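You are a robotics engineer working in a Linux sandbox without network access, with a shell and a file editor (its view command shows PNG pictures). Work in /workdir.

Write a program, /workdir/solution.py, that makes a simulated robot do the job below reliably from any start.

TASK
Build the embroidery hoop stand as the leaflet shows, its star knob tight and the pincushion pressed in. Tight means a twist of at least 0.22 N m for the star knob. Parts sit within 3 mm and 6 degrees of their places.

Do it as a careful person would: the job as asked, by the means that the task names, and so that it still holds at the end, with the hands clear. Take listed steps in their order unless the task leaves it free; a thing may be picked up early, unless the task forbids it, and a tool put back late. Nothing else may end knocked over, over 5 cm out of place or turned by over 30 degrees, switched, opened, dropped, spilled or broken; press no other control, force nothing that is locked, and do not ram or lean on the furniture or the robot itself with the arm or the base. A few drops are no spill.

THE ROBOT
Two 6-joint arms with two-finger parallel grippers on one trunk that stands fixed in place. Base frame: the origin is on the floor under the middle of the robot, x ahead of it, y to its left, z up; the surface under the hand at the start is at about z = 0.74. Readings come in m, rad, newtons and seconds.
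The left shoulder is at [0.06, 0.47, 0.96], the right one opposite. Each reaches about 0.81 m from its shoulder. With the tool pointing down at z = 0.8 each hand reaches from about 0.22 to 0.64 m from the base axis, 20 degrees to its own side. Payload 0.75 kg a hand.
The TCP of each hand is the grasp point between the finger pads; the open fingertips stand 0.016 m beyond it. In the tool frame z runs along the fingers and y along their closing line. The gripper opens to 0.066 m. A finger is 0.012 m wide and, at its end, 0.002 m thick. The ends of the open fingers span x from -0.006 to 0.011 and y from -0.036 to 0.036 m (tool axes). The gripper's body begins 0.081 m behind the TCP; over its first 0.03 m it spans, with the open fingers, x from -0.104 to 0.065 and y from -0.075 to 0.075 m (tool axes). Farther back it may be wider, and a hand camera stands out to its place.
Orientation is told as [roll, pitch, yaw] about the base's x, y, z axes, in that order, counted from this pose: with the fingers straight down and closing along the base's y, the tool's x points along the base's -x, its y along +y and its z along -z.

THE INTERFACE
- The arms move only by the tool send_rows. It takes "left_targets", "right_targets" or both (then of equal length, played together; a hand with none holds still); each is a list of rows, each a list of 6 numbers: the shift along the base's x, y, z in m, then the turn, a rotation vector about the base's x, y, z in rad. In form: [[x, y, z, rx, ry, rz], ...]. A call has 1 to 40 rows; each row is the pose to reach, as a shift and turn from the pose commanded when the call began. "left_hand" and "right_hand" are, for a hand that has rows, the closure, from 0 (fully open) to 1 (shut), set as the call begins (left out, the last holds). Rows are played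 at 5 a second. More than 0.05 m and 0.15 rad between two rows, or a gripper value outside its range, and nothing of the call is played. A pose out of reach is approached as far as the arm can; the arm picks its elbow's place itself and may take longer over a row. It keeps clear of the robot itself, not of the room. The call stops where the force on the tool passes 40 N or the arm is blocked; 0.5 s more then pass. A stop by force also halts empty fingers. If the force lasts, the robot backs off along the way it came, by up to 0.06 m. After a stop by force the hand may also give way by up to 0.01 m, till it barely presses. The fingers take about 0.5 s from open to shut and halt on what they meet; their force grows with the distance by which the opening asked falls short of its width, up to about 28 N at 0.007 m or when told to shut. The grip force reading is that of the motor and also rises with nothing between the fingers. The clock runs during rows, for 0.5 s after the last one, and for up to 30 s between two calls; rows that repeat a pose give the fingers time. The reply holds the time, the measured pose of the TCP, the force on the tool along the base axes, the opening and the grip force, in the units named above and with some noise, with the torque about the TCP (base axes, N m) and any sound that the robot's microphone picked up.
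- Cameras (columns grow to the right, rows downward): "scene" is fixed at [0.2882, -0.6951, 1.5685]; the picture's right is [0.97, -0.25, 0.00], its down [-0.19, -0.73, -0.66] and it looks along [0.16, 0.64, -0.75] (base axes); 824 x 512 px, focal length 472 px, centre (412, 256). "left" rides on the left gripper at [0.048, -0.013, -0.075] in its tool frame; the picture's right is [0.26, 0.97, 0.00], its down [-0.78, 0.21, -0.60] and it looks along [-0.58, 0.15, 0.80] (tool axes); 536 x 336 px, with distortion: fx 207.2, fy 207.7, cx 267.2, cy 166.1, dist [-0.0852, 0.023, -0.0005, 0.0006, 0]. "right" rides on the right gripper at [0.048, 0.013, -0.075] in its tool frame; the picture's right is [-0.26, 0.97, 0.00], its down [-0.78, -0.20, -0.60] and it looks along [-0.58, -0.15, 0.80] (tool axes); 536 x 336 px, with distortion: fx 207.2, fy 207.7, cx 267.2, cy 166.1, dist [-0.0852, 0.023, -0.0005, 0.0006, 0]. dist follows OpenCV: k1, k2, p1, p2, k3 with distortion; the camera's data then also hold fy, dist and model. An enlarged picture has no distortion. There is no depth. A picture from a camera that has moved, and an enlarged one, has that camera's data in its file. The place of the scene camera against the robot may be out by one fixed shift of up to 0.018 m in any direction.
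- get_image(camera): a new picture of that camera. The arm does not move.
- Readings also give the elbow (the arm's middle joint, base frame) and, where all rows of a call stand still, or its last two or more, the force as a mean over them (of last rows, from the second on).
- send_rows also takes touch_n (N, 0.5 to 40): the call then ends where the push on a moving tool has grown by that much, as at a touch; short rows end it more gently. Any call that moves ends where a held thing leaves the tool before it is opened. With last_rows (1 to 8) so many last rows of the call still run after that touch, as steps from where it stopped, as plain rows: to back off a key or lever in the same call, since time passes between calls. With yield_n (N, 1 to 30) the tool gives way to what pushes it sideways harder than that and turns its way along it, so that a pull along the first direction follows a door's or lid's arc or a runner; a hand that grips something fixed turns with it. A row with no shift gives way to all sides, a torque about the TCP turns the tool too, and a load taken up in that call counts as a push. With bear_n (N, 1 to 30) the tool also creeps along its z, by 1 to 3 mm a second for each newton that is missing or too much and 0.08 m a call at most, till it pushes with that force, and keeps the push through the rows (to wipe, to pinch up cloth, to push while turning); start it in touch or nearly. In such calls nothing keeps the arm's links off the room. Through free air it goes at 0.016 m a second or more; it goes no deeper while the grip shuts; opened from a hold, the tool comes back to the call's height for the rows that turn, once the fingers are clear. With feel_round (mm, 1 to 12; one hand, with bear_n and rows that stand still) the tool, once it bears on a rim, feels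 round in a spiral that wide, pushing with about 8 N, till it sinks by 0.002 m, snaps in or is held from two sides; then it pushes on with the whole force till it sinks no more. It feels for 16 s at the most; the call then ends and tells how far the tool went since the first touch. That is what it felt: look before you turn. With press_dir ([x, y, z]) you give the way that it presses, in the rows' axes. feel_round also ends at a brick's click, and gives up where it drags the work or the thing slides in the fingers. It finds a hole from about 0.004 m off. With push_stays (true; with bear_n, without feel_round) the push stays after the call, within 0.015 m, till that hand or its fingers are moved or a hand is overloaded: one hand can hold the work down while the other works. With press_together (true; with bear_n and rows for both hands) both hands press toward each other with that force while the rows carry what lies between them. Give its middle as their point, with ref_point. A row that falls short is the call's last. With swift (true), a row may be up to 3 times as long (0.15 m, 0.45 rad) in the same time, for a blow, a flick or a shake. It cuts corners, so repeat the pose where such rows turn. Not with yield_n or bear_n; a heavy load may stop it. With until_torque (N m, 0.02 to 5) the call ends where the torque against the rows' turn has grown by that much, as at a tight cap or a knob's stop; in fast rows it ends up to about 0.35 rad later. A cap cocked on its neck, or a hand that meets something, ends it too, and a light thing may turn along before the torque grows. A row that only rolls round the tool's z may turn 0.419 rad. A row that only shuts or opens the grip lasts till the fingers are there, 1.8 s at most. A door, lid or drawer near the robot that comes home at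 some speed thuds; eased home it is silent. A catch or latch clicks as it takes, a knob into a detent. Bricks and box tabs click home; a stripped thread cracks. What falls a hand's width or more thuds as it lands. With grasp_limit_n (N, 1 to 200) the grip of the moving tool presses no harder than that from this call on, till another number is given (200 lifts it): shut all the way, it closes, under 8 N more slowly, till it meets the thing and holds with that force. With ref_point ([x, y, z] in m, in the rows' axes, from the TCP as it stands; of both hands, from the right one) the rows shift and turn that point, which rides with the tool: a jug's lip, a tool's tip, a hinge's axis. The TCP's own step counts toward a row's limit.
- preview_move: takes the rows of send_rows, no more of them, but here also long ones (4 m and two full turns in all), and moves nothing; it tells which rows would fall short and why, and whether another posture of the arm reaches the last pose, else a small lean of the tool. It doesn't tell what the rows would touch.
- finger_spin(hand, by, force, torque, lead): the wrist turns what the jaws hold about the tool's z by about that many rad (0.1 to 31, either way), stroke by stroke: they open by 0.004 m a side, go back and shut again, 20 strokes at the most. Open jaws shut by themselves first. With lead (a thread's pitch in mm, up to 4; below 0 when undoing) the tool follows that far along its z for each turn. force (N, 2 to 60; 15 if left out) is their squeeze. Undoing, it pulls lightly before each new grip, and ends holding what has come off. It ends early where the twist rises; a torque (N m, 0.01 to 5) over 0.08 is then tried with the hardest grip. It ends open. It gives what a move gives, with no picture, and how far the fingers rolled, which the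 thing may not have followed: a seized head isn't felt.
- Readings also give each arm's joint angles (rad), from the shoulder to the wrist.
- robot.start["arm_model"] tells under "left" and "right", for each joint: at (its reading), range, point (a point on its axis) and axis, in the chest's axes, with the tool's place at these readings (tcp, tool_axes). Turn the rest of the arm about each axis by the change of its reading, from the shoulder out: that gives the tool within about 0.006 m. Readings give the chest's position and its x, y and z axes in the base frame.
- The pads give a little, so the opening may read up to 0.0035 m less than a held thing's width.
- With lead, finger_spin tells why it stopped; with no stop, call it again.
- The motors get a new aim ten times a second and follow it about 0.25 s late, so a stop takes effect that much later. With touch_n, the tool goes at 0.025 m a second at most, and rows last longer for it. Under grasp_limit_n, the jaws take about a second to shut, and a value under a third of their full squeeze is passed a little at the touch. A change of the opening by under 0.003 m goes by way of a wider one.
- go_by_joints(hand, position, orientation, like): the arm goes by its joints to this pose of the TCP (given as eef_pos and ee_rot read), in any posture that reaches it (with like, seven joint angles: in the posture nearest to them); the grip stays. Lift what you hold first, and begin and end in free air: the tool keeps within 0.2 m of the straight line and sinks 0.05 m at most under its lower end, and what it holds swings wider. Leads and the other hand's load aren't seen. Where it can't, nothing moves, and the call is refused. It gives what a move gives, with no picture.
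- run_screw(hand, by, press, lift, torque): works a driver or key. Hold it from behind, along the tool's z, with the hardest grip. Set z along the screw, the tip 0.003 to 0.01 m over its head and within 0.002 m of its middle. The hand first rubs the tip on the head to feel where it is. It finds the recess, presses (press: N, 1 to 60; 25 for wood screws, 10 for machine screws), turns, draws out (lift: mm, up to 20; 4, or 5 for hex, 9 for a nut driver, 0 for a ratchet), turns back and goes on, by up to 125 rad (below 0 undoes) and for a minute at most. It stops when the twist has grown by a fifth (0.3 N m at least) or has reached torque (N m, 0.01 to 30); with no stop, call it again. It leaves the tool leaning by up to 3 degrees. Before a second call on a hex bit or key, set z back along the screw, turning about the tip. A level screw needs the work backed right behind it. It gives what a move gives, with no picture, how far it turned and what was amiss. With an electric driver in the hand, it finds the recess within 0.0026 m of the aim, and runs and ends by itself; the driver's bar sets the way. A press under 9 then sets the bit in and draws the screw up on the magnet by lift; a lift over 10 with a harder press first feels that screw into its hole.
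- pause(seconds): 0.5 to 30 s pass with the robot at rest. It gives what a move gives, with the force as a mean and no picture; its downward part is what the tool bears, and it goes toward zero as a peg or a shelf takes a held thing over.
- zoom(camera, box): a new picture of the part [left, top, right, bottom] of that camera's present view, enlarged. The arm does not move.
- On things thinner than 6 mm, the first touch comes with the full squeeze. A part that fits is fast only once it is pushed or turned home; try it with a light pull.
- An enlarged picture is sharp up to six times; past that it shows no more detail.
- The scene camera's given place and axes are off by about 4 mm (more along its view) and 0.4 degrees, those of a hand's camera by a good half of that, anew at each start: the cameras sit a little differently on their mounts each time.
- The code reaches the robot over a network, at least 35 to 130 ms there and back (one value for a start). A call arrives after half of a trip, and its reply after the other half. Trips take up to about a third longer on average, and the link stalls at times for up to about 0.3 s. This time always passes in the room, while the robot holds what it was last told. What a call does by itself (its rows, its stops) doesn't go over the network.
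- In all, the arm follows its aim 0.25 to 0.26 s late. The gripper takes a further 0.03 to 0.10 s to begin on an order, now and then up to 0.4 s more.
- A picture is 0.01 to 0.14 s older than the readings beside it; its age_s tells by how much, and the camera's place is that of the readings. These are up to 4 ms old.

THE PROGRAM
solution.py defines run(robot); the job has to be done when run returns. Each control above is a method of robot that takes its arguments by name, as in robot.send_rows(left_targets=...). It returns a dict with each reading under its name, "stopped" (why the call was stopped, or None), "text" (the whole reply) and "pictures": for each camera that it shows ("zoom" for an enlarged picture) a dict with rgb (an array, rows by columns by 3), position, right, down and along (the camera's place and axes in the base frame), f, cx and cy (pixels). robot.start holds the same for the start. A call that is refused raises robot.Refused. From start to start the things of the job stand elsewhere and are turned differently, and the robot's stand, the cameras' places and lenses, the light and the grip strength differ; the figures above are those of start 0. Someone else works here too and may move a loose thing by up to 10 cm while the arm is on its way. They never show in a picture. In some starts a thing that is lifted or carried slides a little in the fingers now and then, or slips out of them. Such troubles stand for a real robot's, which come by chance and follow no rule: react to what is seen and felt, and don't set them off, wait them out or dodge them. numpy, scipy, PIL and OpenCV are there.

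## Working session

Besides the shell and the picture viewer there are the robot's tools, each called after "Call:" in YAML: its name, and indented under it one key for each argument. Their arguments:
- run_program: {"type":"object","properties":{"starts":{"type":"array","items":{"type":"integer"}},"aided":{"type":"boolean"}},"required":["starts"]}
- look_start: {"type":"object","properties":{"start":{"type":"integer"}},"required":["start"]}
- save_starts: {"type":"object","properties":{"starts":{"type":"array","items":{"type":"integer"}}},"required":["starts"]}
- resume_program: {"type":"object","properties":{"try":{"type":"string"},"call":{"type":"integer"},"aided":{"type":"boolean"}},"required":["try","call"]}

Start 0 reads:
time_s: 0.0
left_eef_pos: [0.3601, 0.2124, 1.0189]
left_ee_rot: [0.014, 0.016, -0.002]
left_wrist_force: [-0.5, -0.2, 0.2]
left_torque: [0.01, 0.0, -0.01]
left_gripper_width: 0.0662
left_gripper_force: 0.0
left_joint angles: [0.709, 0.141, 0.0, 1.531, 0.0, 1.491, 0.707]
left_elbow: [0.1365, 0.4083, 1.2488]
right_eef_pos: [0.2814, -0.0624, 1.0784]
right_ee_rot: [-0.019, 0.011, 0.007]
right_wrist_force: [-0.2, -0.7, -0.7]
right_torque: [0.04, 0.02, -0.01]
right_gripper_width: 0.066
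right_gripper_force: 0.0
right_joint angles: [1.073, 0.417, 0.0, 0.923, 0.0, 1.824, 1.065]
right_elbow: [0.1435, -0.3143, 1.2097]
chest position: [-0.0001, 0.0002, 0.9601]
chest axes: [[1.0, 0.0, 0.0], [0.0, 1.0, 0.0], [0.0, 0.0, 1.0]]
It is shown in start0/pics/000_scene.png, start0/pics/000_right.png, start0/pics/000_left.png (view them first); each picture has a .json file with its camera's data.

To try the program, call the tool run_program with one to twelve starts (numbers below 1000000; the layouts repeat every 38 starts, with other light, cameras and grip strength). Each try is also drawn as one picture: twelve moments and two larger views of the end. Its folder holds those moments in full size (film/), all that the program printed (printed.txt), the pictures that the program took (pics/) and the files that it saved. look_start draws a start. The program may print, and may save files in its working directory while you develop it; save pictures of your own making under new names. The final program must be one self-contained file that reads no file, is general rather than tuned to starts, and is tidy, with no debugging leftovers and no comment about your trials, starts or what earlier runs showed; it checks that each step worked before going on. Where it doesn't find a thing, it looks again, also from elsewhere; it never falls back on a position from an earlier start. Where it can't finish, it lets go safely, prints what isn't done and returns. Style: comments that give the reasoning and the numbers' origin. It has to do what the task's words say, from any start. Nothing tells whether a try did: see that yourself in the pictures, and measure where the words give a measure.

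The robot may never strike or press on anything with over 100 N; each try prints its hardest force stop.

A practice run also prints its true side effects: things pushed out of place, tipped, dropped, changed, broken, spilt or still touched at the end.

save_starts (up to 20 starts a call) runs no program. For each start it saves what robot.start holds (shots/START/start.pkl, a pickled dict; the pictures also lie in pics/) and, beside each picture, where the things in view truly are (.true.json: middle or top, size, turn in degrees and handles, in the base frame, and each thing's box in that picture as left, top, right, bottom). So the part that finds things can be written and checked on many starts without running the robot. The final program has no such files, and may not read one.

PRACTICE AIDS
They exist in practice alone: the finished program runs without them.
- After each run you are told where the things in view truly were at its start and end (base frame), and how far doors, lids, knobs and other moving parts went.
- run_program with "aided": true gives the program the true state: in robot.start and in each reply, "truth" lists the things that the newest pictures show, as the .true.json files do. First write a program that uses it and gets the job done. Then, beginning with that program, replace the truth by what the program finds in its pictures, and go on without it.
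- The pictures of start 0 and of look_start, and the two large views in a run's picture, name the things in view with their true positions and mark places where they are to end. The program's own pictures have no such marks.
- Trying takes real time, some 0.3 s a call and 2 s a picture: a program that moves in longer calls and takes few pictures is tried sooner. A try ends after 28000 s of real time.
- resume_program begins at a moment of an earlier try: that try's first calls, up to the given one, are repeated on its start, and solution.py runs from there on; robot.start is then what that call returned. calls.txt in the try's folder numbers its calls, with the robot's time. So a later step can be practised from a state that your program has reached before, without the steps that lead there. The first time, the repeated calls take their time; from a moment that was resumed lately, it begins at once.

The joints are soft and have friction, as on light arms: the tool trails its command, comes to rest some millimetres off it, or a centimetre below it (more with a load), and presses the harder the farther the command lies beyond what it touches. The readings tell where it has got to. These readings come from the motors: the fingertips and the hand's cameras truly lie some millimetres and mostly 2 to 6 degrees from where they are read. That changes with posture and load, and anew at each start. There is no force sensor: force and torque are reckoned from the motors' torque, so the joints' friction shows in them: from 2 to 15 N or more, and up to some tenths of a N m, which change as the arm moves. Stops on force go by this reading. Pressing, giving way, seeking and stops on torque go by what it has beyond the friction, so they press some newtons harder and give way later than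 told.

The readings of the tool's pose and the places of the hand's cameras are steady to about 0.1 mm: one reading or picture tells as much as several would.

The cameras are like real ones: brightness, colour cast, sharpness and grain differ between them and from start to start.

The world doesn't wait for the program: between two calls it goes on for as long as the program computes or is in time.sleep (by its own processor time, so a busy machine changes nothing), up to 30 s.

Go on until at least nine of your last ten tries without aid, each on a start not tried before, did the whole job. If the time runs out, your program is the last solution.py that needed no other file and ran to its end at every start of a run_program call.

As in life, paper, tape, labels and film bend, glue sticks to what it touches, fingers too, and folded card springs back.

```bash
cd /workdir; ls -laR . | head -50; cat start0/pics/*.json; nproc; free -g; python3 -c "import cv2, scipy, numpy, sys; print(cv2.__version__, scipy.__version__, numpy.__version__, sys.version)"
```

```text
.:
total 16
drwxr-xr-x  4 agent agent 4096 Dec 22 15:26 .
drwxr-xr-x 22 root  root  4096 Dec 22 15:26 ..
drwxr-xr-x  2 agent agent 4096 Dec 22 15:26 pics
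drwxr-xr-x  3 agent agent 4096 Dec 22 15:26 start0

./pics:
total 8
drwxr-xr-x 2 agent agent 4096 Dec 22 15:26 .
drwxr-xr-x 4 agent agent 4096 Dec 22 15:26 ..

./start0:
total 12
drwxr-xr-x 3 agent agent 4096 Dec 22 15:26 .
drwxr-xr-x 4 agent agent 4096 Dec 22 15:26 ..
drwxr-xr-x 2 agent agent 4096 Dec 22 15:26 pics

./start0/pics:
total 1032
drwxr-xr-x 2 agent agent   4096 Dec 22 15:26 .
drwxr-xr-x 3 agent agent   4096 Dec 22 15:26 ..
-rw-r--r-- 1 agent agent    272 Jan  1  1970 000_left.json
-rw-r--r-- 1 agent agent 226931 Jan  1  1970 000_left.png
-rw-r--r-- 1 agent agent    278 Jan  1  1970 000_right.json
-rw-r--r-- 1 agent agent 245437 Jan  1  1970 000_right.png
-rw-r--r-- 1 agent agent    198 Jan  1  1970 000_scene.json
-rw-r--r-- 1 agent agent 560189 Jan  1  1970 000_scene.png
{"position": [0.314, 0.1979, 1.095], "right": [-0.2534, 0.9672, 0.017], "down": [0.7861, 0.1955, 0.5863], "along": [0.5637, 0.162, -0.8099], "f": 207.2, "cx": 267.2, "cy": 166.1, "fy": 207.7, "dist": [-0.0852, 0.023, -0.0005, 0.0006, 0], "model": "radial", "age_s": 0.014}{"position": [0.2341, -0.0484, 1.1536], "right": [0.2498, 0.968, -0.0233], "down": [0.7843, -0.1882, 0.5911], "along": [0.5679, -0.1659, -0.8062], "f": 207.2, "cx": 267.2, "cy": 166.1, "fy": 207.7, "dist": [-0.0852, 0.023, -0.0005, 0.0006, 0], "model": "radial", "age_s": 0.023}{"position": [0.2882, -0.6951, 1.5685], "right": [0.9692, -0.2464, 0.0], "down": [-0.1859, -0.731, -0.6565], "along": [0.1618, 0.6363, -0.7543], "f": 472.1, "cx": 412.0, "cy": 256.0, "age_s": 0.103}2
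               total        used        free      shared  buff/cache   available
Mem:               3           0           3           0           0           3
Swap:              0           0           0
4.12.0 1.16.1 2.3.5 3.13.15 (main, Aug  5 2026, 12:25:43) [GCC 15.3.0]
```

View /workdir/start0/pics/000_scene.png

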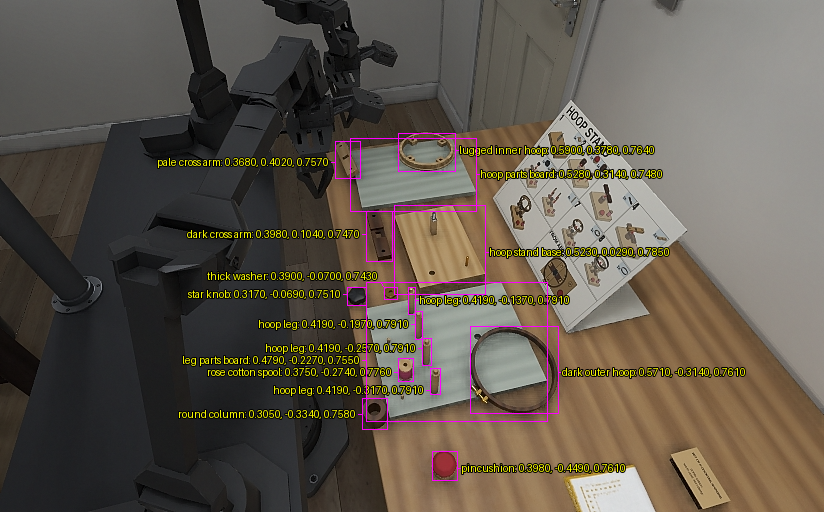

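View /workdir/start0/pics/000_right.png

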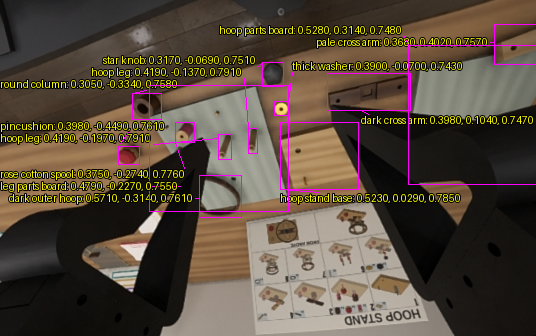

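View /workdir/start0/pics/000_left.png

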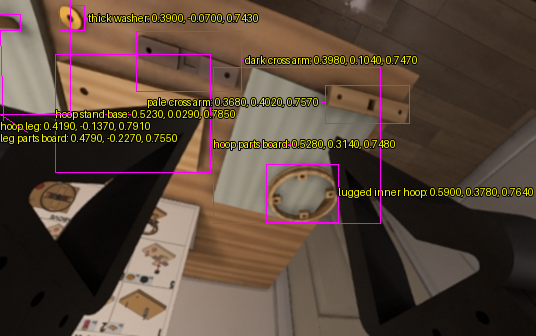

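```bash
cd /workdir; cat > solution.py <<'EOF'
import numpy as np, pickle, json
from PIL import Image
def run(robot):
    s = robot.start
    for k,v in s.items():
        if k!='pictures': print(k, v)
    print([m for m in dir(robot) if not m.startswith('_')])
    boxes = {'leaf':[480,90,700,340],'l1':[490,95,620,195],'l2':[560,140,690,260],'l3':[490,170,620,280],'l4':[520,230,660,335],
             'p1':[325,120,485,220],'p2':[350,195,500,295],'p3':[340,275,480,365],'p4':[350,340,490,430],'p5':[450,320,570,420],'p6':[400,430,500,500]}
    for n,b in boxes.items():
        r = robot.zoom(camera='scene', box=b)
        p = r['pictures']['zoom']
        print(n, p['rgb'].shape, {k:v for k,v in p.items() if k!='rgb'})
        Image.fromarray(p['rgb']).save(n+'.png')
    print(r['text'])
    r = robot.zoom(camera='right', box=[240,195,440,336])
    p = r['pictures']['zoom']
    print(p['rgb'].shape, {k:v for k,v in p.items() if k!='rgb'})
    Image.fromarray(p['rgb']).save('rleaf.png')
EOF
```

```text
(no output)
```

Call:
run_program:
  starts: [0]
  aided: true

```text
start 0: the program ran to its end; ended at 4 s after 12 calls; force stops 0; side effects: none; picture: runs/001_start0/film.png
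truly, at the start (base frame, m): hoop stand base middle [0.523, 0.029, 0.785], turned -89.0 degrees; round column middle [0.305, -0.334, 0.758], turned 100.0 degrees; dark cross arm middle [0.398, 0.104, 0.747], turned -90.0 degrees; pale cross arm middle [0.368, 0.402, 0.757], turned 95.0 degrees; thick washer middle [0.39, -0.07, 0.743], turned 20.0 degrees; rose cotton spool middle [0.375, -0.274, 0.776], turned -24.0 degrees; lugged inner hoop middle [0.59, 0.378, 0.764], turned 26.0 degrees; dark outer hoop middle [0.571, -0.314, 0.761], turned 117.0 degrees; hoop leg middle [0.419, -0.137, 0.791], turned -90.0 degrees; hoop leg middle [0.419, -0.197, 0.791], turned -90.0 degrees; hoop leg middle [0.419, -0.257, 0.791], turned -90.0 degrees; hoop leg middle [0.419, -0.317, 0.791], turned -90.0 degrees; star knob middle [0.317, -0.069, 0.751], turned -95.0 degrees; pincushion middle [0.398, -0.449, 0.761], turned -44.0 degrees; hoop parts board middle [0.528, 0.314, 0.748], turned -92.0 degrees; leg parts board middle [0.479, -0.227, 0.755], turned -90.0 degrees
truly, at the end (base frame, m): hoop stand base middle [0.523, 0.029, 0.785], turned -89.0 degrees; round column middle [0.305, -0.334, 0.758], turned 100.0 degrees; dark cross arm middle [0.398, 0.104, 0.747], turned -90.0 degrees; pale cross arm middle [0.368, 0.402, 0.757], turned 95.0 degrees; thick washer middle [0.39, -0.07, 0.743], turned 20.0 degrees; rose cotton spool middle [0.375, -0.274, 0.776], turned -24.0 degrees; lugged inner hoop middle [0.59, 0.378, 0.764], turned 26.0 degrees; dark outer hoop middle [0.571, -0.314, 0.761], turned 117.0 degrees; hoop leg middle [0.419, -0.137, 0.791], turned -90.0 degrees; hoop leg middle [0.419, -0.197, 0.791], turned -90.0 degrees; hoop leg middle [0.419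, -0.257, 0.791], turned -90.0 degrees; hoop leg middle [0.419, -0.317, 0.791], turned -90.0 degrees; star knob middle [0.317, -0.069, 0.751], turned -95.0 degrees; pincushion middle [0.398, -0.449, 0.761], turned -44.0 degrees; hoop parts board middle [0.528, 0.314, 0.748], turned -92.0 degrees; leg parts board middle [0.479, -0.227, 0.755], turned -90.0 degrees
  0.    ]), 'down': array([-0.1859, -0.731 , -0.6565]), 'along': array([ 0.1618,  0.6363, -0.7543]), 'f': 2014.3, 'cx': -496.8, 'cy': 494.9, 'age_s': 0.103}
l3 (512, 824, 3) {'position': array([ 0.2882, -0.6951,  1.5685]), 'right': array([ 0.9692, -0.2464,  0.    ]), 'down': array([-0.1859, -0.731 , -0.6565]), 'along': array([ 0.1618,  0.6363, -0.7543]), 'f': 2197.5, 'cx': -253.6, 'cy': 400.3, 'age_s': 0.119}
l4 (512, 824, 3) {'position': array([ 0.2882, -0.6951,  1.5685]), 'right': array([ 0.9692, -0.2464,  0.    ]), 'down': array([-0.1859, -0.731 , -0.6565]), 'along': array([ 0.1618,  0.6363, -0.7543]), 'f': 2302.1, 'cx': -456.0, 'cy': 126.8, 'age_s': 0.116}
p1 (512, 824, 3) {'position': array([ 0.2882, -0.6951,  1.5685]), 'right': array([ 0.9692, -0.2464,  0.    ]), 'down': array([-0.1859, -0.731 , -0.6565]), 'along': array([ 0.1618,  0.6363, -0.7543]), 'f': 2417.2, 'cx': 447.8, 'cy': 696.3, 'age_s': 0.075}
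p2 (512, 824, 3) {'position': array([ 0.2882, -0.6951,  1.5685]), 'right': array([ 0.9692, -0.2464,  0.    ]), 'down': array([-0.1859, -0.731 , -0.6565]), 'along': array([ 0.1618,  0.6363, -0.7543]), 'f': 2417.2, 'cx': 345.4, 'cy': 312.3, 'age_s': 0.082}
p3 (512, 824, 3) {'position': array([ 0.2882, -0.6951,  1.5685]), 'right': array([ 0.9692, -0.2464,  0.    ]), 'down': array([-0.1859, -0.731 , -0.6565]), 'along': array([ 0.1618,  0.6363, -0.7543]), 'f': 2685.8, 'cx': 423.4, 'cy': -108.1, 'age_s': 0.119}
p4 (512, 824, 3) {'position': array([ 0.2882, -0.6951,  1.5685]), 'right': array([ 0.9692, -0.2464,  0.    ]), 'down': array([-0.1859, -0.731 , -0.6565]), 'along': array([ 0.1618,  0.6363, -0.7543]), 'f': 2685.8, 'cx': 366.5, 'cy': -477.9, 'age_s': 0.088}
p5 (512, 824, 3) {'position': array([ 0.2882, -0.6951,  1.5685]), 'right': array([ 0.9692, -0.2464,  0.    ]), 'down': array([-0.1859, -0.731 , -0.6565]), 'along': array([ 0.1618,  0.6363, -0.7543]), 'f': 2417.2, 'cx': -89.8, 'cy': -327.7, 'age_s': 0.095}
p6 (512, 824, 3) {'position': array([ 0.2882, -0.6951,  1.5685]), 'right': array([ 0.9692, -0.2464,  0.    ]), 'down': array([-0.1859, -0.731 , -0.6565]), 'along': array([ 0.1618,  0.6363, -0.7543]), 'f': 3453.2, 'cx': 134.1, 'cy': -1272.7, 'age_s': 0.075}
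7.31 times; it has an f, cx and cy of its own
(332, 536, 3) {'position': array([ 0.2342, -0.0483,  1.1536]), 'right': array([ 0.25  ,  0.9679, -0.0226]), 'down': array([ 0.7834, -0.1885,  0.5921]), 'along': array([ 0.569 , -0.1657, -0.8055]), 'f': 443.9, 'cx': 98.4, 'cy': -62.2, 'age_s': 0.032}
```

Call:
save_starts:
  starts: [0,1,2,3,4,5,6,7,8,9,10,11,12,13,14,15,16,17,18,19]

```text
shots/0: start.pkl, pics/000_scene.true.json, pics/000_right.true.json, pics/000_left.true.json
shots/1: start.pkl, pics/000_scene.true.json, pics/000_right.true.json, pics/000_left.true.json
shots/2: start.pkl, pics/000_scene.true.json, pics/000_right.true.json, pics/000_left.true.json
shots/3: start.pkl, pics/000_scene.true.json, pics/000_right.true.json, pics/000_left.true.json
shots/4: start.pkl, pics/000_scene.true.json, pics/000_right.true.json, pics/000_left.true.json
shots/5: start.pkl, pics/000_scene.true.json, pics/000_right.true.json, pics/000_left.true.json
shots/6: start.pkl, pics/000_scene.true.json, pics/000_right.true.json, pics/000_left.true.json
shots/7: start.pkl, pics/000_scene.true.json, pics/000_right.true.json, pics/000_left.true.json
shots/8: start.pkl, pics/000_scene.true.json, pics/000_right.true.json, pics/000_left.true.json
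shots/9: start.pkl, pics/000_scene.true.json, pics/000_right.true.json, pics/000_left.true.json
shots/10: start.pkl, pics/000_scene.true.json, pics/000_right.true.json, pics/000_left.true.json
shots/11: start.pkl, pics/000_scene.true.json, pics/000_right.true.json, pics/000_left.true.json
shots/12: start.pkl, pics/000_scene.true.json, pics/000_right.true.json, pics/000_left.true.json
shots/13: start.pkl, pics/000_scene.true.json, pics/000_right.true.json, pics/000_left.true.json
shots/14: start.pkl, pics/000_scene.true.json, pics/000_right.true.json, pics/000_left.true.json
shots/15: start.pkl, pics/000_scene.true.json, pics/000_right.true.json, pics/000_left.true.json
shots/16: start.pkl, pics/000_scene.true.json, pics/000_right.true.json, pics/000_left.true.json
shots/17: start.pkl, pics/000_scene.true.json, pics/000_right.true.json, pics/000_left.true.json
shots/18: start.pkl, pics/000_scene.true.json, pics/000_right.true.json, pics/000_left.true.json
shots/19: start.pkl, pics/000_scene.true.json, pics/000_right.true.json, pics/000_left.true.json
```

```bash
cd /workdir; ls -R runs/001_start0 | head -80; cut -c1-6000 runs/001_start0/printed.txt | head -50; cat shots/0/pics/000_scene.true.json
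```

```text
runs/001_start0:
calls.txt
film
film.png
l1.png
l2.png
l3.png
l4.png
leaf.png
p1.png
p2.png
p3.png
p4.png
p5.png
p6.png
pics
printed.txt
rleaf.png
solution.py

runs/001_start0/film:
00_0s.png
01_0s.png
02_0s.png
03_0s.png
04_0s.png
05_0s.png
06_4s.png
07_4s.png
08_4s.png
09_4s.png
10_4s.png
11_4s.png

runs/001_start0/pics:
000_left.json
000_left.png
000_right.json
000_right.png
000_scene.json
000_scene.png
001_zoom.json
001_zoom.png
002_zoom.json
002_zoom.png
003_zoom.json
003_zoom.png
004_zoom.json
004_zoom.png
005_zoom.json
005_zoom.png
006_zoom.json
006_zoom.png
007_zoom.json
007_zoom.png
008_zoom.json
008_zoom.png
009_zoom.json
009_zoom.png
010_zoom.json
010_zoom.png
011_zoom.json
011_zoom.png
012_zoom.json
012_zoom.png
stopped None
text time_s: 0.0
left_eef_pos: [0.3601, 0.2124, 1.0189]
left_ee_rot: [0.014, 0.016, -0.002]
left_wrist_force: [-0.5, -0.2, 0.2]
left_torque: [0.01, 0.0, -0.01]
left_gripper_width: 0.0662
left_gripper_force: 0.0
left_joint angles: [0.709, 0.141, 0.0, 1.531, 0.0, 1.491, 0.707]
left_elbow: [0.1365, 0.4083, 1.2488]
right_eef_pos: [0.2814, -0.0624, 1.0784]
right_ee_rot: [-0.019, 0.011, 0.007]
right_wrist_force: [-0.2, -0.7, -0.7]
right_torque: [0.04, 0.02, -0.01]
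right_gripper_width: 0.066
right_gripper_force: 0.0
right_joint angles: [1.073, 0.417, 0.0, 0.923, 0.0, 1.824, 1.065]
right_elbow: [0.1435, -0.3143, 1.2097]
chest position: [-0.0001, 0.0002, 0.9601]
chest axes: [[1.0, 0.0, 0.0], [0.0, 1.0, 0.0], [0.0, 0.0, 1.0]]
time_s 0.0
left_eef_pos [0.3601, 0.2124, 1.0189]
left_ee_rot [0.014, 0.016, -0.002]
left_wrist_force [-0.5, -0.2, 0.2]
left_torque [0.01, 0.0, -0.01]
left_gripper_width 0.0662
left_gripper_force 0.0
left_joint angles [0.709, 0.141, 0.0, 1.531, 0.0, 1.491, 0.707]
left_elbow [0.1365, 0.4083, 1.2488]
right_eef_pos [0.2814, -0.0624, 1.0784]
right_ee_rot [-0.019, 0.011, 0.007]
right_wrist_force [-0.2, -0.7, -0.7]
right_torque [0.04, 0.02, -0.01]
right_gripper_width 0.066
right_gripper_force 0.0
right_joint angles [1.073, 0.417, 0.0, 0.923, 0.0, 1.824, 1.065]
right_elbow [0.1435, -0.3143, 1.2097]
chest position [-0.0001, 0.0002, 0.9601]
chest axes [[1.0, 0.0, 0.0], [0.0, 1.0, 0.0], [0.0, 0.0, 1.0]]
truth [{'name': 'hoop stand base', 'centre': [0.523, 0.029, 0.785], 'size': [0.23, 0.15, 0.091], 'yaw': -89.0, 'tilt': 0, 'foot_top_z': [0.74, 0.831]}, {'name': 'round column', 'centre': [0.305, -0.334, 0.758], 'size': [0.042, 0.04, 0.036], 'yaw': 100.0, 'tilt': 0, 'foot_top_z': [0.74, 0.776]}, {'name': 'dark cross arm', 'centre': [0.398, 0.104, 0.747], 'size': [0.152, 0.032, 0.014], 'yaw': -90.0, 'tilt': 0, 'foot_top_z': [0.74, 0.754]}, {'name': 'pale cross arm', 'centre': [0.368, 0.402, 0.757], 'size': [0.152, 0.032, 0.014], 'yaw': 95.0, 'tilt': 25, 'foot_top_z': [0.74, 0.775]}, {'name': 'thick washer', 'centre': [0.39, -0.07, 0.743], 'size': [0.028, 0.027, 0.006], 'yaw': 20.0, 'tilt': 0, 'foot_top_z': [0.74, 0.746]}, {'name': 'rose cotton spool', 'centre': [0.375, -0.274, 0.776], 'size': [0.027, 0.025, 0.04], 'yaw': -24.0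, 'tilt': 0, 'foot_top_z': [0.756, 0.796]}, {'name': 'lugged inner hoop', 'centre': [0.59, 0.378, 0.764], 'size': [0.161, 0.161, 0.017], 'yaw': 26.0, 'tilt': 0, 'foot_top_z': [0.756, 0.773]}, {'name': 'dark outer hoop', 'centre': [0.571, -0.314, 0.761], 'size': [0.166, 0.177, 0.014], 'yaw': 117.0, 'tilt': 10, 'foot_top_z': [0.738, 0.785]}, {'name': 'hoop leg', 'centre': [0.419, -0.137, 0.791], 'size': [0.014, 0.014, 0.092], 'yaw': -90.0, 'tilt': 0, 'foot_top_z': [0.745, 0.837]}, {'name': 'hoop leg', 'centre': [0.419, -0.197, 0.791], 'size': [0.014, 0.014, 0.092], 'yaw': -90.0, 'tilt': 0, 'foot_top_z': [0.745, 0.837]}, {'name': 'hoop leg', 'centre': [0.419, -0.257, 0.791], 'size': [0.014, 0.014, 0.092], 'yaw': -90.0, 'tilt': 0, 'foot_top_z': [0.745, 0.837]}, {'name': 'hoop leg', 'centre': [0.419, -0.317, 0.791], 'size': [0.014, 0.014, 0.092], 'yaw': -90.0, 'tilt': 0, 'foot_top_z': [0.745, 0.837]}, {'name': 'star knob', 'centre': [0.317, -0.069, 0.751], 'size': [0.038, 0.038, 0.022], 'yaw': -95.0, 'tilt': 0, 'foot_top_z': [0.74, 0.762]}, {'name': 'pincushion', 'centre': [0.398, -0.449, 0.761], 'size': [0.041, 0.041, 0.043], 'yaw': -44.0, 'tilt': 0, 'foot_top_z': [0.74, 0.783]}, {'name': 'hoop parts board', 'centre': [0.528, 0.314, 0.748], 'size': [0.24, 0.3, 0.016], 'yaw': -92.0, 'tilt': 0, 'foot_top_z': [0.74, 0.756]}, {'name': 'leg parts board', 'centre': [0.479, -0.227, 0.755], 'size': [0.24, 0.3, 0.031], 'yaw': -90.0, 'tilt': 0, 'foot_top_z': [0.74, 0.771]}]
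arm_model {'left': {'at': [0.70948, 0.14137, 0.0, 1.52996, -0.0007, 1.49138, 0.70686], 'range': [[-3.05433, 3.05433], [-1.81514, 1.22173], [0.0, 0.0], [0.03491, 3.10669], [-3.05433, 3.05433], [-1.8326, 2.19911], [-3.05433, 3.05433]], 'point': [[0.06, 0.47, -0.048], [0.06, 0.47, 0.0], [0.06, 0.47, 0.0], [0.1368, 0.404, 0.2886], [0.2878, 0.2744, 0.2685], [0.3633, 0.2096, 0.2585], [0.3616, 0.2111, 0.1537]], 'axis': [[0.0, 0.0, -1.0], [0.6514, 0.7587, 0.0], [0.0, 0.0, 0.0], [0.6514, 0.7587, 0.0], [-0.7549, 0.6481, 0.1005], [0.6515, 0.7587, 0.0007], [0.0157, -0.0143, 0.9998]], 'slides': [False, False, False, False, False, False, False], 'tcp': [0.3602, 0.2125, 0.0588], 'tool_axes': [[-0.9999, 0.0018, 0.0149], [0.002, 0.9999, 0.0143], [-0.0149, 0.0143, -0.9998]]}, 'right': {'at': [1.07303, 0.41801, 0.0, 0.9231, 0.00052, 1.82352, 1.06517], 'range': [[-3.05433, 3.05433], [-1.81514, 1.22173], [0.0, 0.0], [0.03491, 3.10669], [-3.05433, 3.05433], [-1.8326, 2.19911], [-3.05433, 3.05433]], 'point': [[0.06, -0.47, -0.0481], [0.06, -0.47, 0.0], [0.06, -0.47, 0.0], [0.1441, -0.3152, 0.25], [0.2371, -0.1441, 0.2956], [0.2836, -0.0585, 0.3183], [0.2824, -0.0606, 0.2136]], 'axis': [[0.0, 0.0, 1.0], [-0.8787, 0.4775, 0.0], [0.0, 0.0, 0.0], [-0.8787, 0.4775, 0.0], [0.4649, 0.8556, 0.2278], [-0.8787, 0.4774, 0.0005], [-0.0114, -0.0199, -0.9997]], 'slides': [False, False, False, False, False, False, False], 'tcp': [0.2814, -0.0625, 0.1186], 'tool_axes': [[-0.9999, -0.0071, 0.0108], [-0.0073, 0.9998, -0.0198], [-0.0106, -0.0199, -0.9997]]}}
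['Refused', 'start']
leaf (512, 824, 3) {'position': array([ 0.2882, -0.6951,  1.5685]), 'right': array([ 0.9692, -0.2464,  0.    ]), 'down': array([-0.1859, -0.731 , -0.6565]), 'along': array([ 0.1618,  0.6363, -0.7543]), 'f': 966.9, 'cx': 47.5, 'cy': 340.0, 'age_s': 0.126}
l1 (512, 824, 3) {'position': array([ 0.2882, -0.6951,  1.5685]), 'right': array([ 0.9692, -0.2464,  0.    ]), 'down': array([-0.1859, -0.731 , -0.6565]), 'along': array([ 0.1618,  0.6363, -0.7543]), 'f': 2417.2, 'cx': -320.2, 'cy': 824.3, 'age_s': 0.066}
l2 (512, 824, 3) {'position': array([ 0.2882, -0.6951,  1.5685]), 'right': array([ 0.9692, -0.2464,  0.    ]), 'down': array([-0.1859, -0.731 , -0.6565]), 'along': array([ 0.1618,  0.6363, -0.7543]), 'f': 2014.3, 'cx': -496.8, 'cy': 494.9, 'age_s': 0.103}
l3 (512, 824, 3) {'position': array([ 0.2882, -0.6951,  1.5685]), 'right': array([ 0.9692, -0.2464,  0.    ]), 'down': array([-0.1859, -0.731 , -0.6565]), 'along': array([ 0.1618,  0.6363, -0.7543]), 'f': 2197.5, 'cx': -253.6, 'cy': 400.3, 'age_s': 0.119}
l4 (512, 824, 3) {'position': array([ 0.2882, -0.6951,  1.5685]), 'right': array([ 0.9692, -0.2464,  0.    ]), 'down': array([-0.1859, -0.731 , -0.6565]), 'along': array([ 0.1618,  0.6363, -0.7543]), 'f': 2302.1, 'cx': -456.0, 'cy': 126.8, 'age_s': 0.116}
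p1 (512, 824, 3) {'position': array([ 0.2882, -0.6951,  1.5685]), 'right': array([ 0.9692, -0.2464,  0.    ]), 'down': array([-0.1859, -0.731 , -0.6565]), 'along': array([ 0.1618,  0.6363, -0.7543]), 'f': 2417.2, 'cx': 447.8, 'cy': 696.3, 'age_s': 0.075}
p2 (512, 824, 3) {'position': array([ 0.2882, -0.6951,  1.5685]), 'right': array([ 0.9692, -0.2464,  0.    ]), 'down': array([-0.1859, -0.731 , -0.6565]), 'along': array([ 0.1618,  0.6363, -0.7543]), 'f': 2417.2, 'cx': 345.4, 'cy': 312.3, 'age_s': 0.082}
p3 (512, 824, 3) {'position': array([ 0.2882, -0.6951,  1.5685]), 'right': array([ 0.9692, -0.2464,  0.    ]), 'down': array([-0.1859, -0.731 , -0.6565]), 'along': array([ 0.1618,  0.6363, -0.7543]), 'f': 2685.8, 'cx': 423.4, 'cy': -108.1, 'age_s': 0.119}
{"time_s": 0.0, "things": [{"name": "hoop stand base", "centre": [0.523, 0.029, 0.785], "size": [0.23, 0.15, 0.091], "yaw": -89.0, "tilt": 0, "foot_top_z": [0.74, 0.831], "box": [394, 205, 485, 294]}, {"name": "round column", "centre": [0.305, -0.334, 0.758], "size": [0.042, 0.04, 0.036], "yaw": 100.0, "tilt": 0, "foot_top_z": [0.74, 0.776], "box": [362, 398, 387, 429]}, {"name": "dark cross arm", "centre": [0.398, 0.104, 0.747], "size": [0.152, 0.032, 0.014], "yaw": -90.0, "tilt": 0, "foot_top_z": [0.74, 0.754], "box": [366, 211, 392, 261]}, {"name": "pale cross arm", "centre": [0.368, 0.402, 0.757], "size": [0.152, 0.032, 0.014], "yaw": 95.0, "tilt": 25, "foot_top_z": [0.74, 0.775], "box": [335, 141, 360, 178]}, {"name": "thick washer", "centre": [0.39, -0.07, 0.743], "size": [0.028, 0.027, 0.006], "yaw": 20.0, "tilt": 0, "foot_top_z": [0.74, 0.746], "box": [384, 287, 397, 299]}, {"name": "rose cotton spool", "centre": [0.375, -0.274, 0.776], "size": [0.027, 0.025, 0.04], "yaw": -24.0, "tilt": 0, "foot_top_z": [0.756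, 0.796], "box": [398, 358, 413, 381]}, {"name": "lugged inner hoop", "centre": [0.59, 0.378, 0.764], "size": [0.161, 0.161, 0.017], "yaw": 26.0, "tilt": 0, "foot_top_z": [0.756, 0.773], "box": [398, 133, 455, 171]}, {"name": "dark outer hoop", "centre": [0.571, -0.314, 0.761], "size": [0.166, 0.177, 0.014], "yaw": 117.0, "tilt": 10, "foot_top_z": [0.738, 0.785], "box": [470, 326, 558, 413]}, {"name": "hoop leg", "centre": [0.419, -0.137, 0.791], "size": [0.014, 0.014, 0.092], "yaw": -90.0, "tilt": 0, "foot_top_z": [0.745, 0.837], "box": [408, 287, 415, 314]}, {"name": "hoop leg", "centre": [0.419, -0.197, 0.791], "size": [0.014, 0.014, 0.092], "yaw": -90.0, "tilt": 0, "foot_top_z": [0.745, 0.837], "box": [415, 311, 422, 339]}, {"name": "hoop leg", "centre": [0.419, -0.257, 0.791], "size": [0.014, 0.014, 0.092], "yaw": -90.0, "tilt": 0, "foot_top_z": [0.745, 0.837], "box": [422, 338, 431, 365]}, {"name": "hoop leg", "centre": [0.419, -0.317, 0.791], "size": [0.014, 0.014, 0.092], "yaw": -90.0, "tilt": 0, "foot_top_z": [0.745, 0.837], "box": [430, 368, 440, 394]}, {"name": "star knob", "centre": [0.317, -0.069, 0.751], "size": [0.038, 0.038, 0.022], "yaw": -95.0, "tilt": 0, "foot_top_z": [0.74, 0.762], "box": [347, 287, 366, 305]}, {"name": "pincushion", "centre": [0.398, -0.449, 0.761], "size": [0.041, 0.041, 0.043], "yaw": -44.0, "tilt": 0, "foot_top_z": [0.74, 0.783], "box": [432, 451, 457, 480]}, {"name": "hoop parts board", "centre": [0.528, 0.314, 0.748], "size": [0.24, 0.3, 0.016], "yaw": -92.0, "tilt": 0, "foot_top_z": [0.74, 0.756], "box": [350, 138, 476, 211]}, {"name": "leg parts board", "centre": [0.479, -0.227, 0.755], "size": [0.24, 0.3, 0.031], "yaw": -90.0, "tilt": 0, "foot_top_z": [0.74, 0.771], "box": [366, 282, 547, 421]}]}
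```

View /workdir/runs/001_start0/leaf.png

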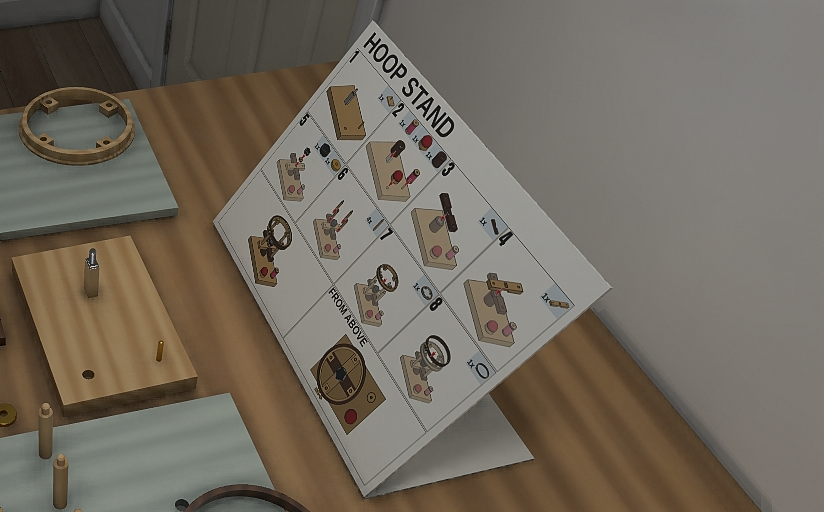

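View /workdir/runs/001_start0/rleaf.png

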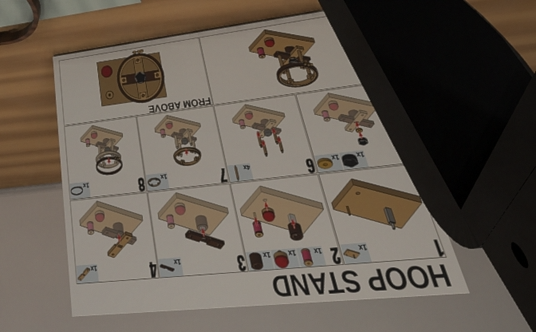

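```bash
cd /workdir; cat > solution.py <<'EOF'
import numpy as np, pickle, json
from PIL import Image
def run(robot):
    # panel boxes in the right camera
    k=200/536*1.25
    def b(x0,y0,x1,y1):
        f=207.2/443.9
        return [ (x0-98.4)*f*0.975+267.2,(y0+62.2)*f*0.975+166.1,(x1-98.4)*f*0.96+267.2,(y1+62.2)*f*0.96+166.1]
    boxes={'s1':b(320,165,440,262),'s2':b(232,175,345,270),'s3':b(148,183,250,277),'s4':b(70,193,160,285),
           's5':b(305,85,400,175),'s6':b(218,98,322,185),'s7':b(138,105,235,195),'s8':b(65,115,150,200),'sa':b(58,38,215,125),'sf':b(205,15,355,105)}
    for n,bb in boxes.items():
        r = robot.zoom(camera='right', box=[int(v) for v in bb])
        p = r['pictures']['zoom']
        print(n, p['rgb'].shape, p['f'])
        Image.fromarray(p['rgb'][::-1,::-1]).save(n+'.png')
EOF
python3 -c "
from PIL import Image
ims=[Image.open('/workdir/runs/001_start0/p%d.png'%i) for i in range(1,7)]
W=Image.new('RGB',(1648,1536))
for i,m in enumerate(ims): W.paste(m,((i%2)*824,(i//2)*512))
W.save('/workdir/pics/parts.png')"
```

```text
(no output)
```

Call:
run_program:
  starts: [0]
  aided: true

```text
start 0: the program ran to its end; ended at 2 s after 10 calls; force stops 0; side effects: none; picture: runs/003_start0/film.png
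truly, at the start (base frame, m): hoop stand base middle [0.523, 0.029, 0.785], turned -89.0 degrees; round column middle [0.305, -0.334, 0.758], turned 100.0 degrees; dark cross arm middle [0.398, 0.104, 0.747], turned -90.0 degrees; pale cross arm middle [0.368, 0.402, 0.757], turned 95.0 degrees; thick washer middle [0.39, -0.07, 0.743], turned 20.0 degrees; rose cotton spool middle [0.375, -0.274, 0.776], turned -24.0 degrees; lugged inner hoop middle [0.59, 0.378, 0.764], turned 26.0 degrees; dark outer hoop middle [0.571, -0.314, 0.761], turned 117.0 degrees; hoop leg middle [0.419, -0.137, 0.791], turned -90.0 degrees; hoop leg middle [0.419, -0.197, 0.791], turned -90.0 degrees; hoop leg middle [0.419, -0.257, 0.791], turned -90.0 degrees; hoop leg middle [0.419, -0.317, 0.791], turned -90.0 degrees; star knob middle [0.317, -0.069, 0.751], turned -95.0 degrees; pincushion middle [0.398, -0.449, 0.761], turned -44.0 degrees; hoop parts board middle [0.528, 0.314, 0.748], turned -92.0 degrees; leg parts board middle [0.479, -0.227, 0.755], turned -90.0 degrees
truly, at the end (base frame, m): hoop stand base middle [0.523, 0.029, 0.785], turned -89.0 degrees; round column middle [0.305, -0.334, 0.758], turned 100.0 degrees; dark cross arm middle [0.398, 0.104, 0.747], turned -90.0 degrees; pale cross arm middle [0.368, 0.402, 0.757], turned 95.0 degrees; thick washer middle [0.39, -0.07, 0.743], turned 20.0 degrees; rose cotton spool middle [0.375, -0.274, 0.776], turned -24.0 degrees; lugged inner hoop middle [0.59, 0.378, 0.764], turned 26.0 degrees; dark outer hoop middle [0.571, -0.314, 0.761], turned 117.0 degrees; hoop leg middle [0.419, -0.137, 0.791], turned -90.0 degrees; hoop leg middle [0.419, -0.197, 0.791], turned -90.0 degrees; hoop leg middle [0.419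, -0.257, 0.791], turned -90.0 degrees; hoop leg middle [0.419, -0.317, 0.791], turned -90.0 degrees; star knob middle [0.317, -0.069, 0.751], turned -95.0 degrees; pincushion middle [0.398, -0.449, 0.761], turned -44.0 degrees; hoop parts board middle [0.528, 0.314, 0.748], turned -92.0 degrees; leg parts board middle [0.479, -0.227, 0.755], turned -90.0 degrees
s1 (332, 536, 3) 1415.5
s2 (332, 536, 3) 1501.0
s3 (332, 536, 3) 1495.1
s4 (332, 536, 3) 1594.0
s5 (332, 536, 3) 1600.6
s6 (332, 536, 3) 1703.1
s7 (332, 536, 3) 1644.9
s8 (332, 536, 3) 1753.4
sa (332, 536, 3) 1536.7
sf (332, 536, 3) 1569.6
```

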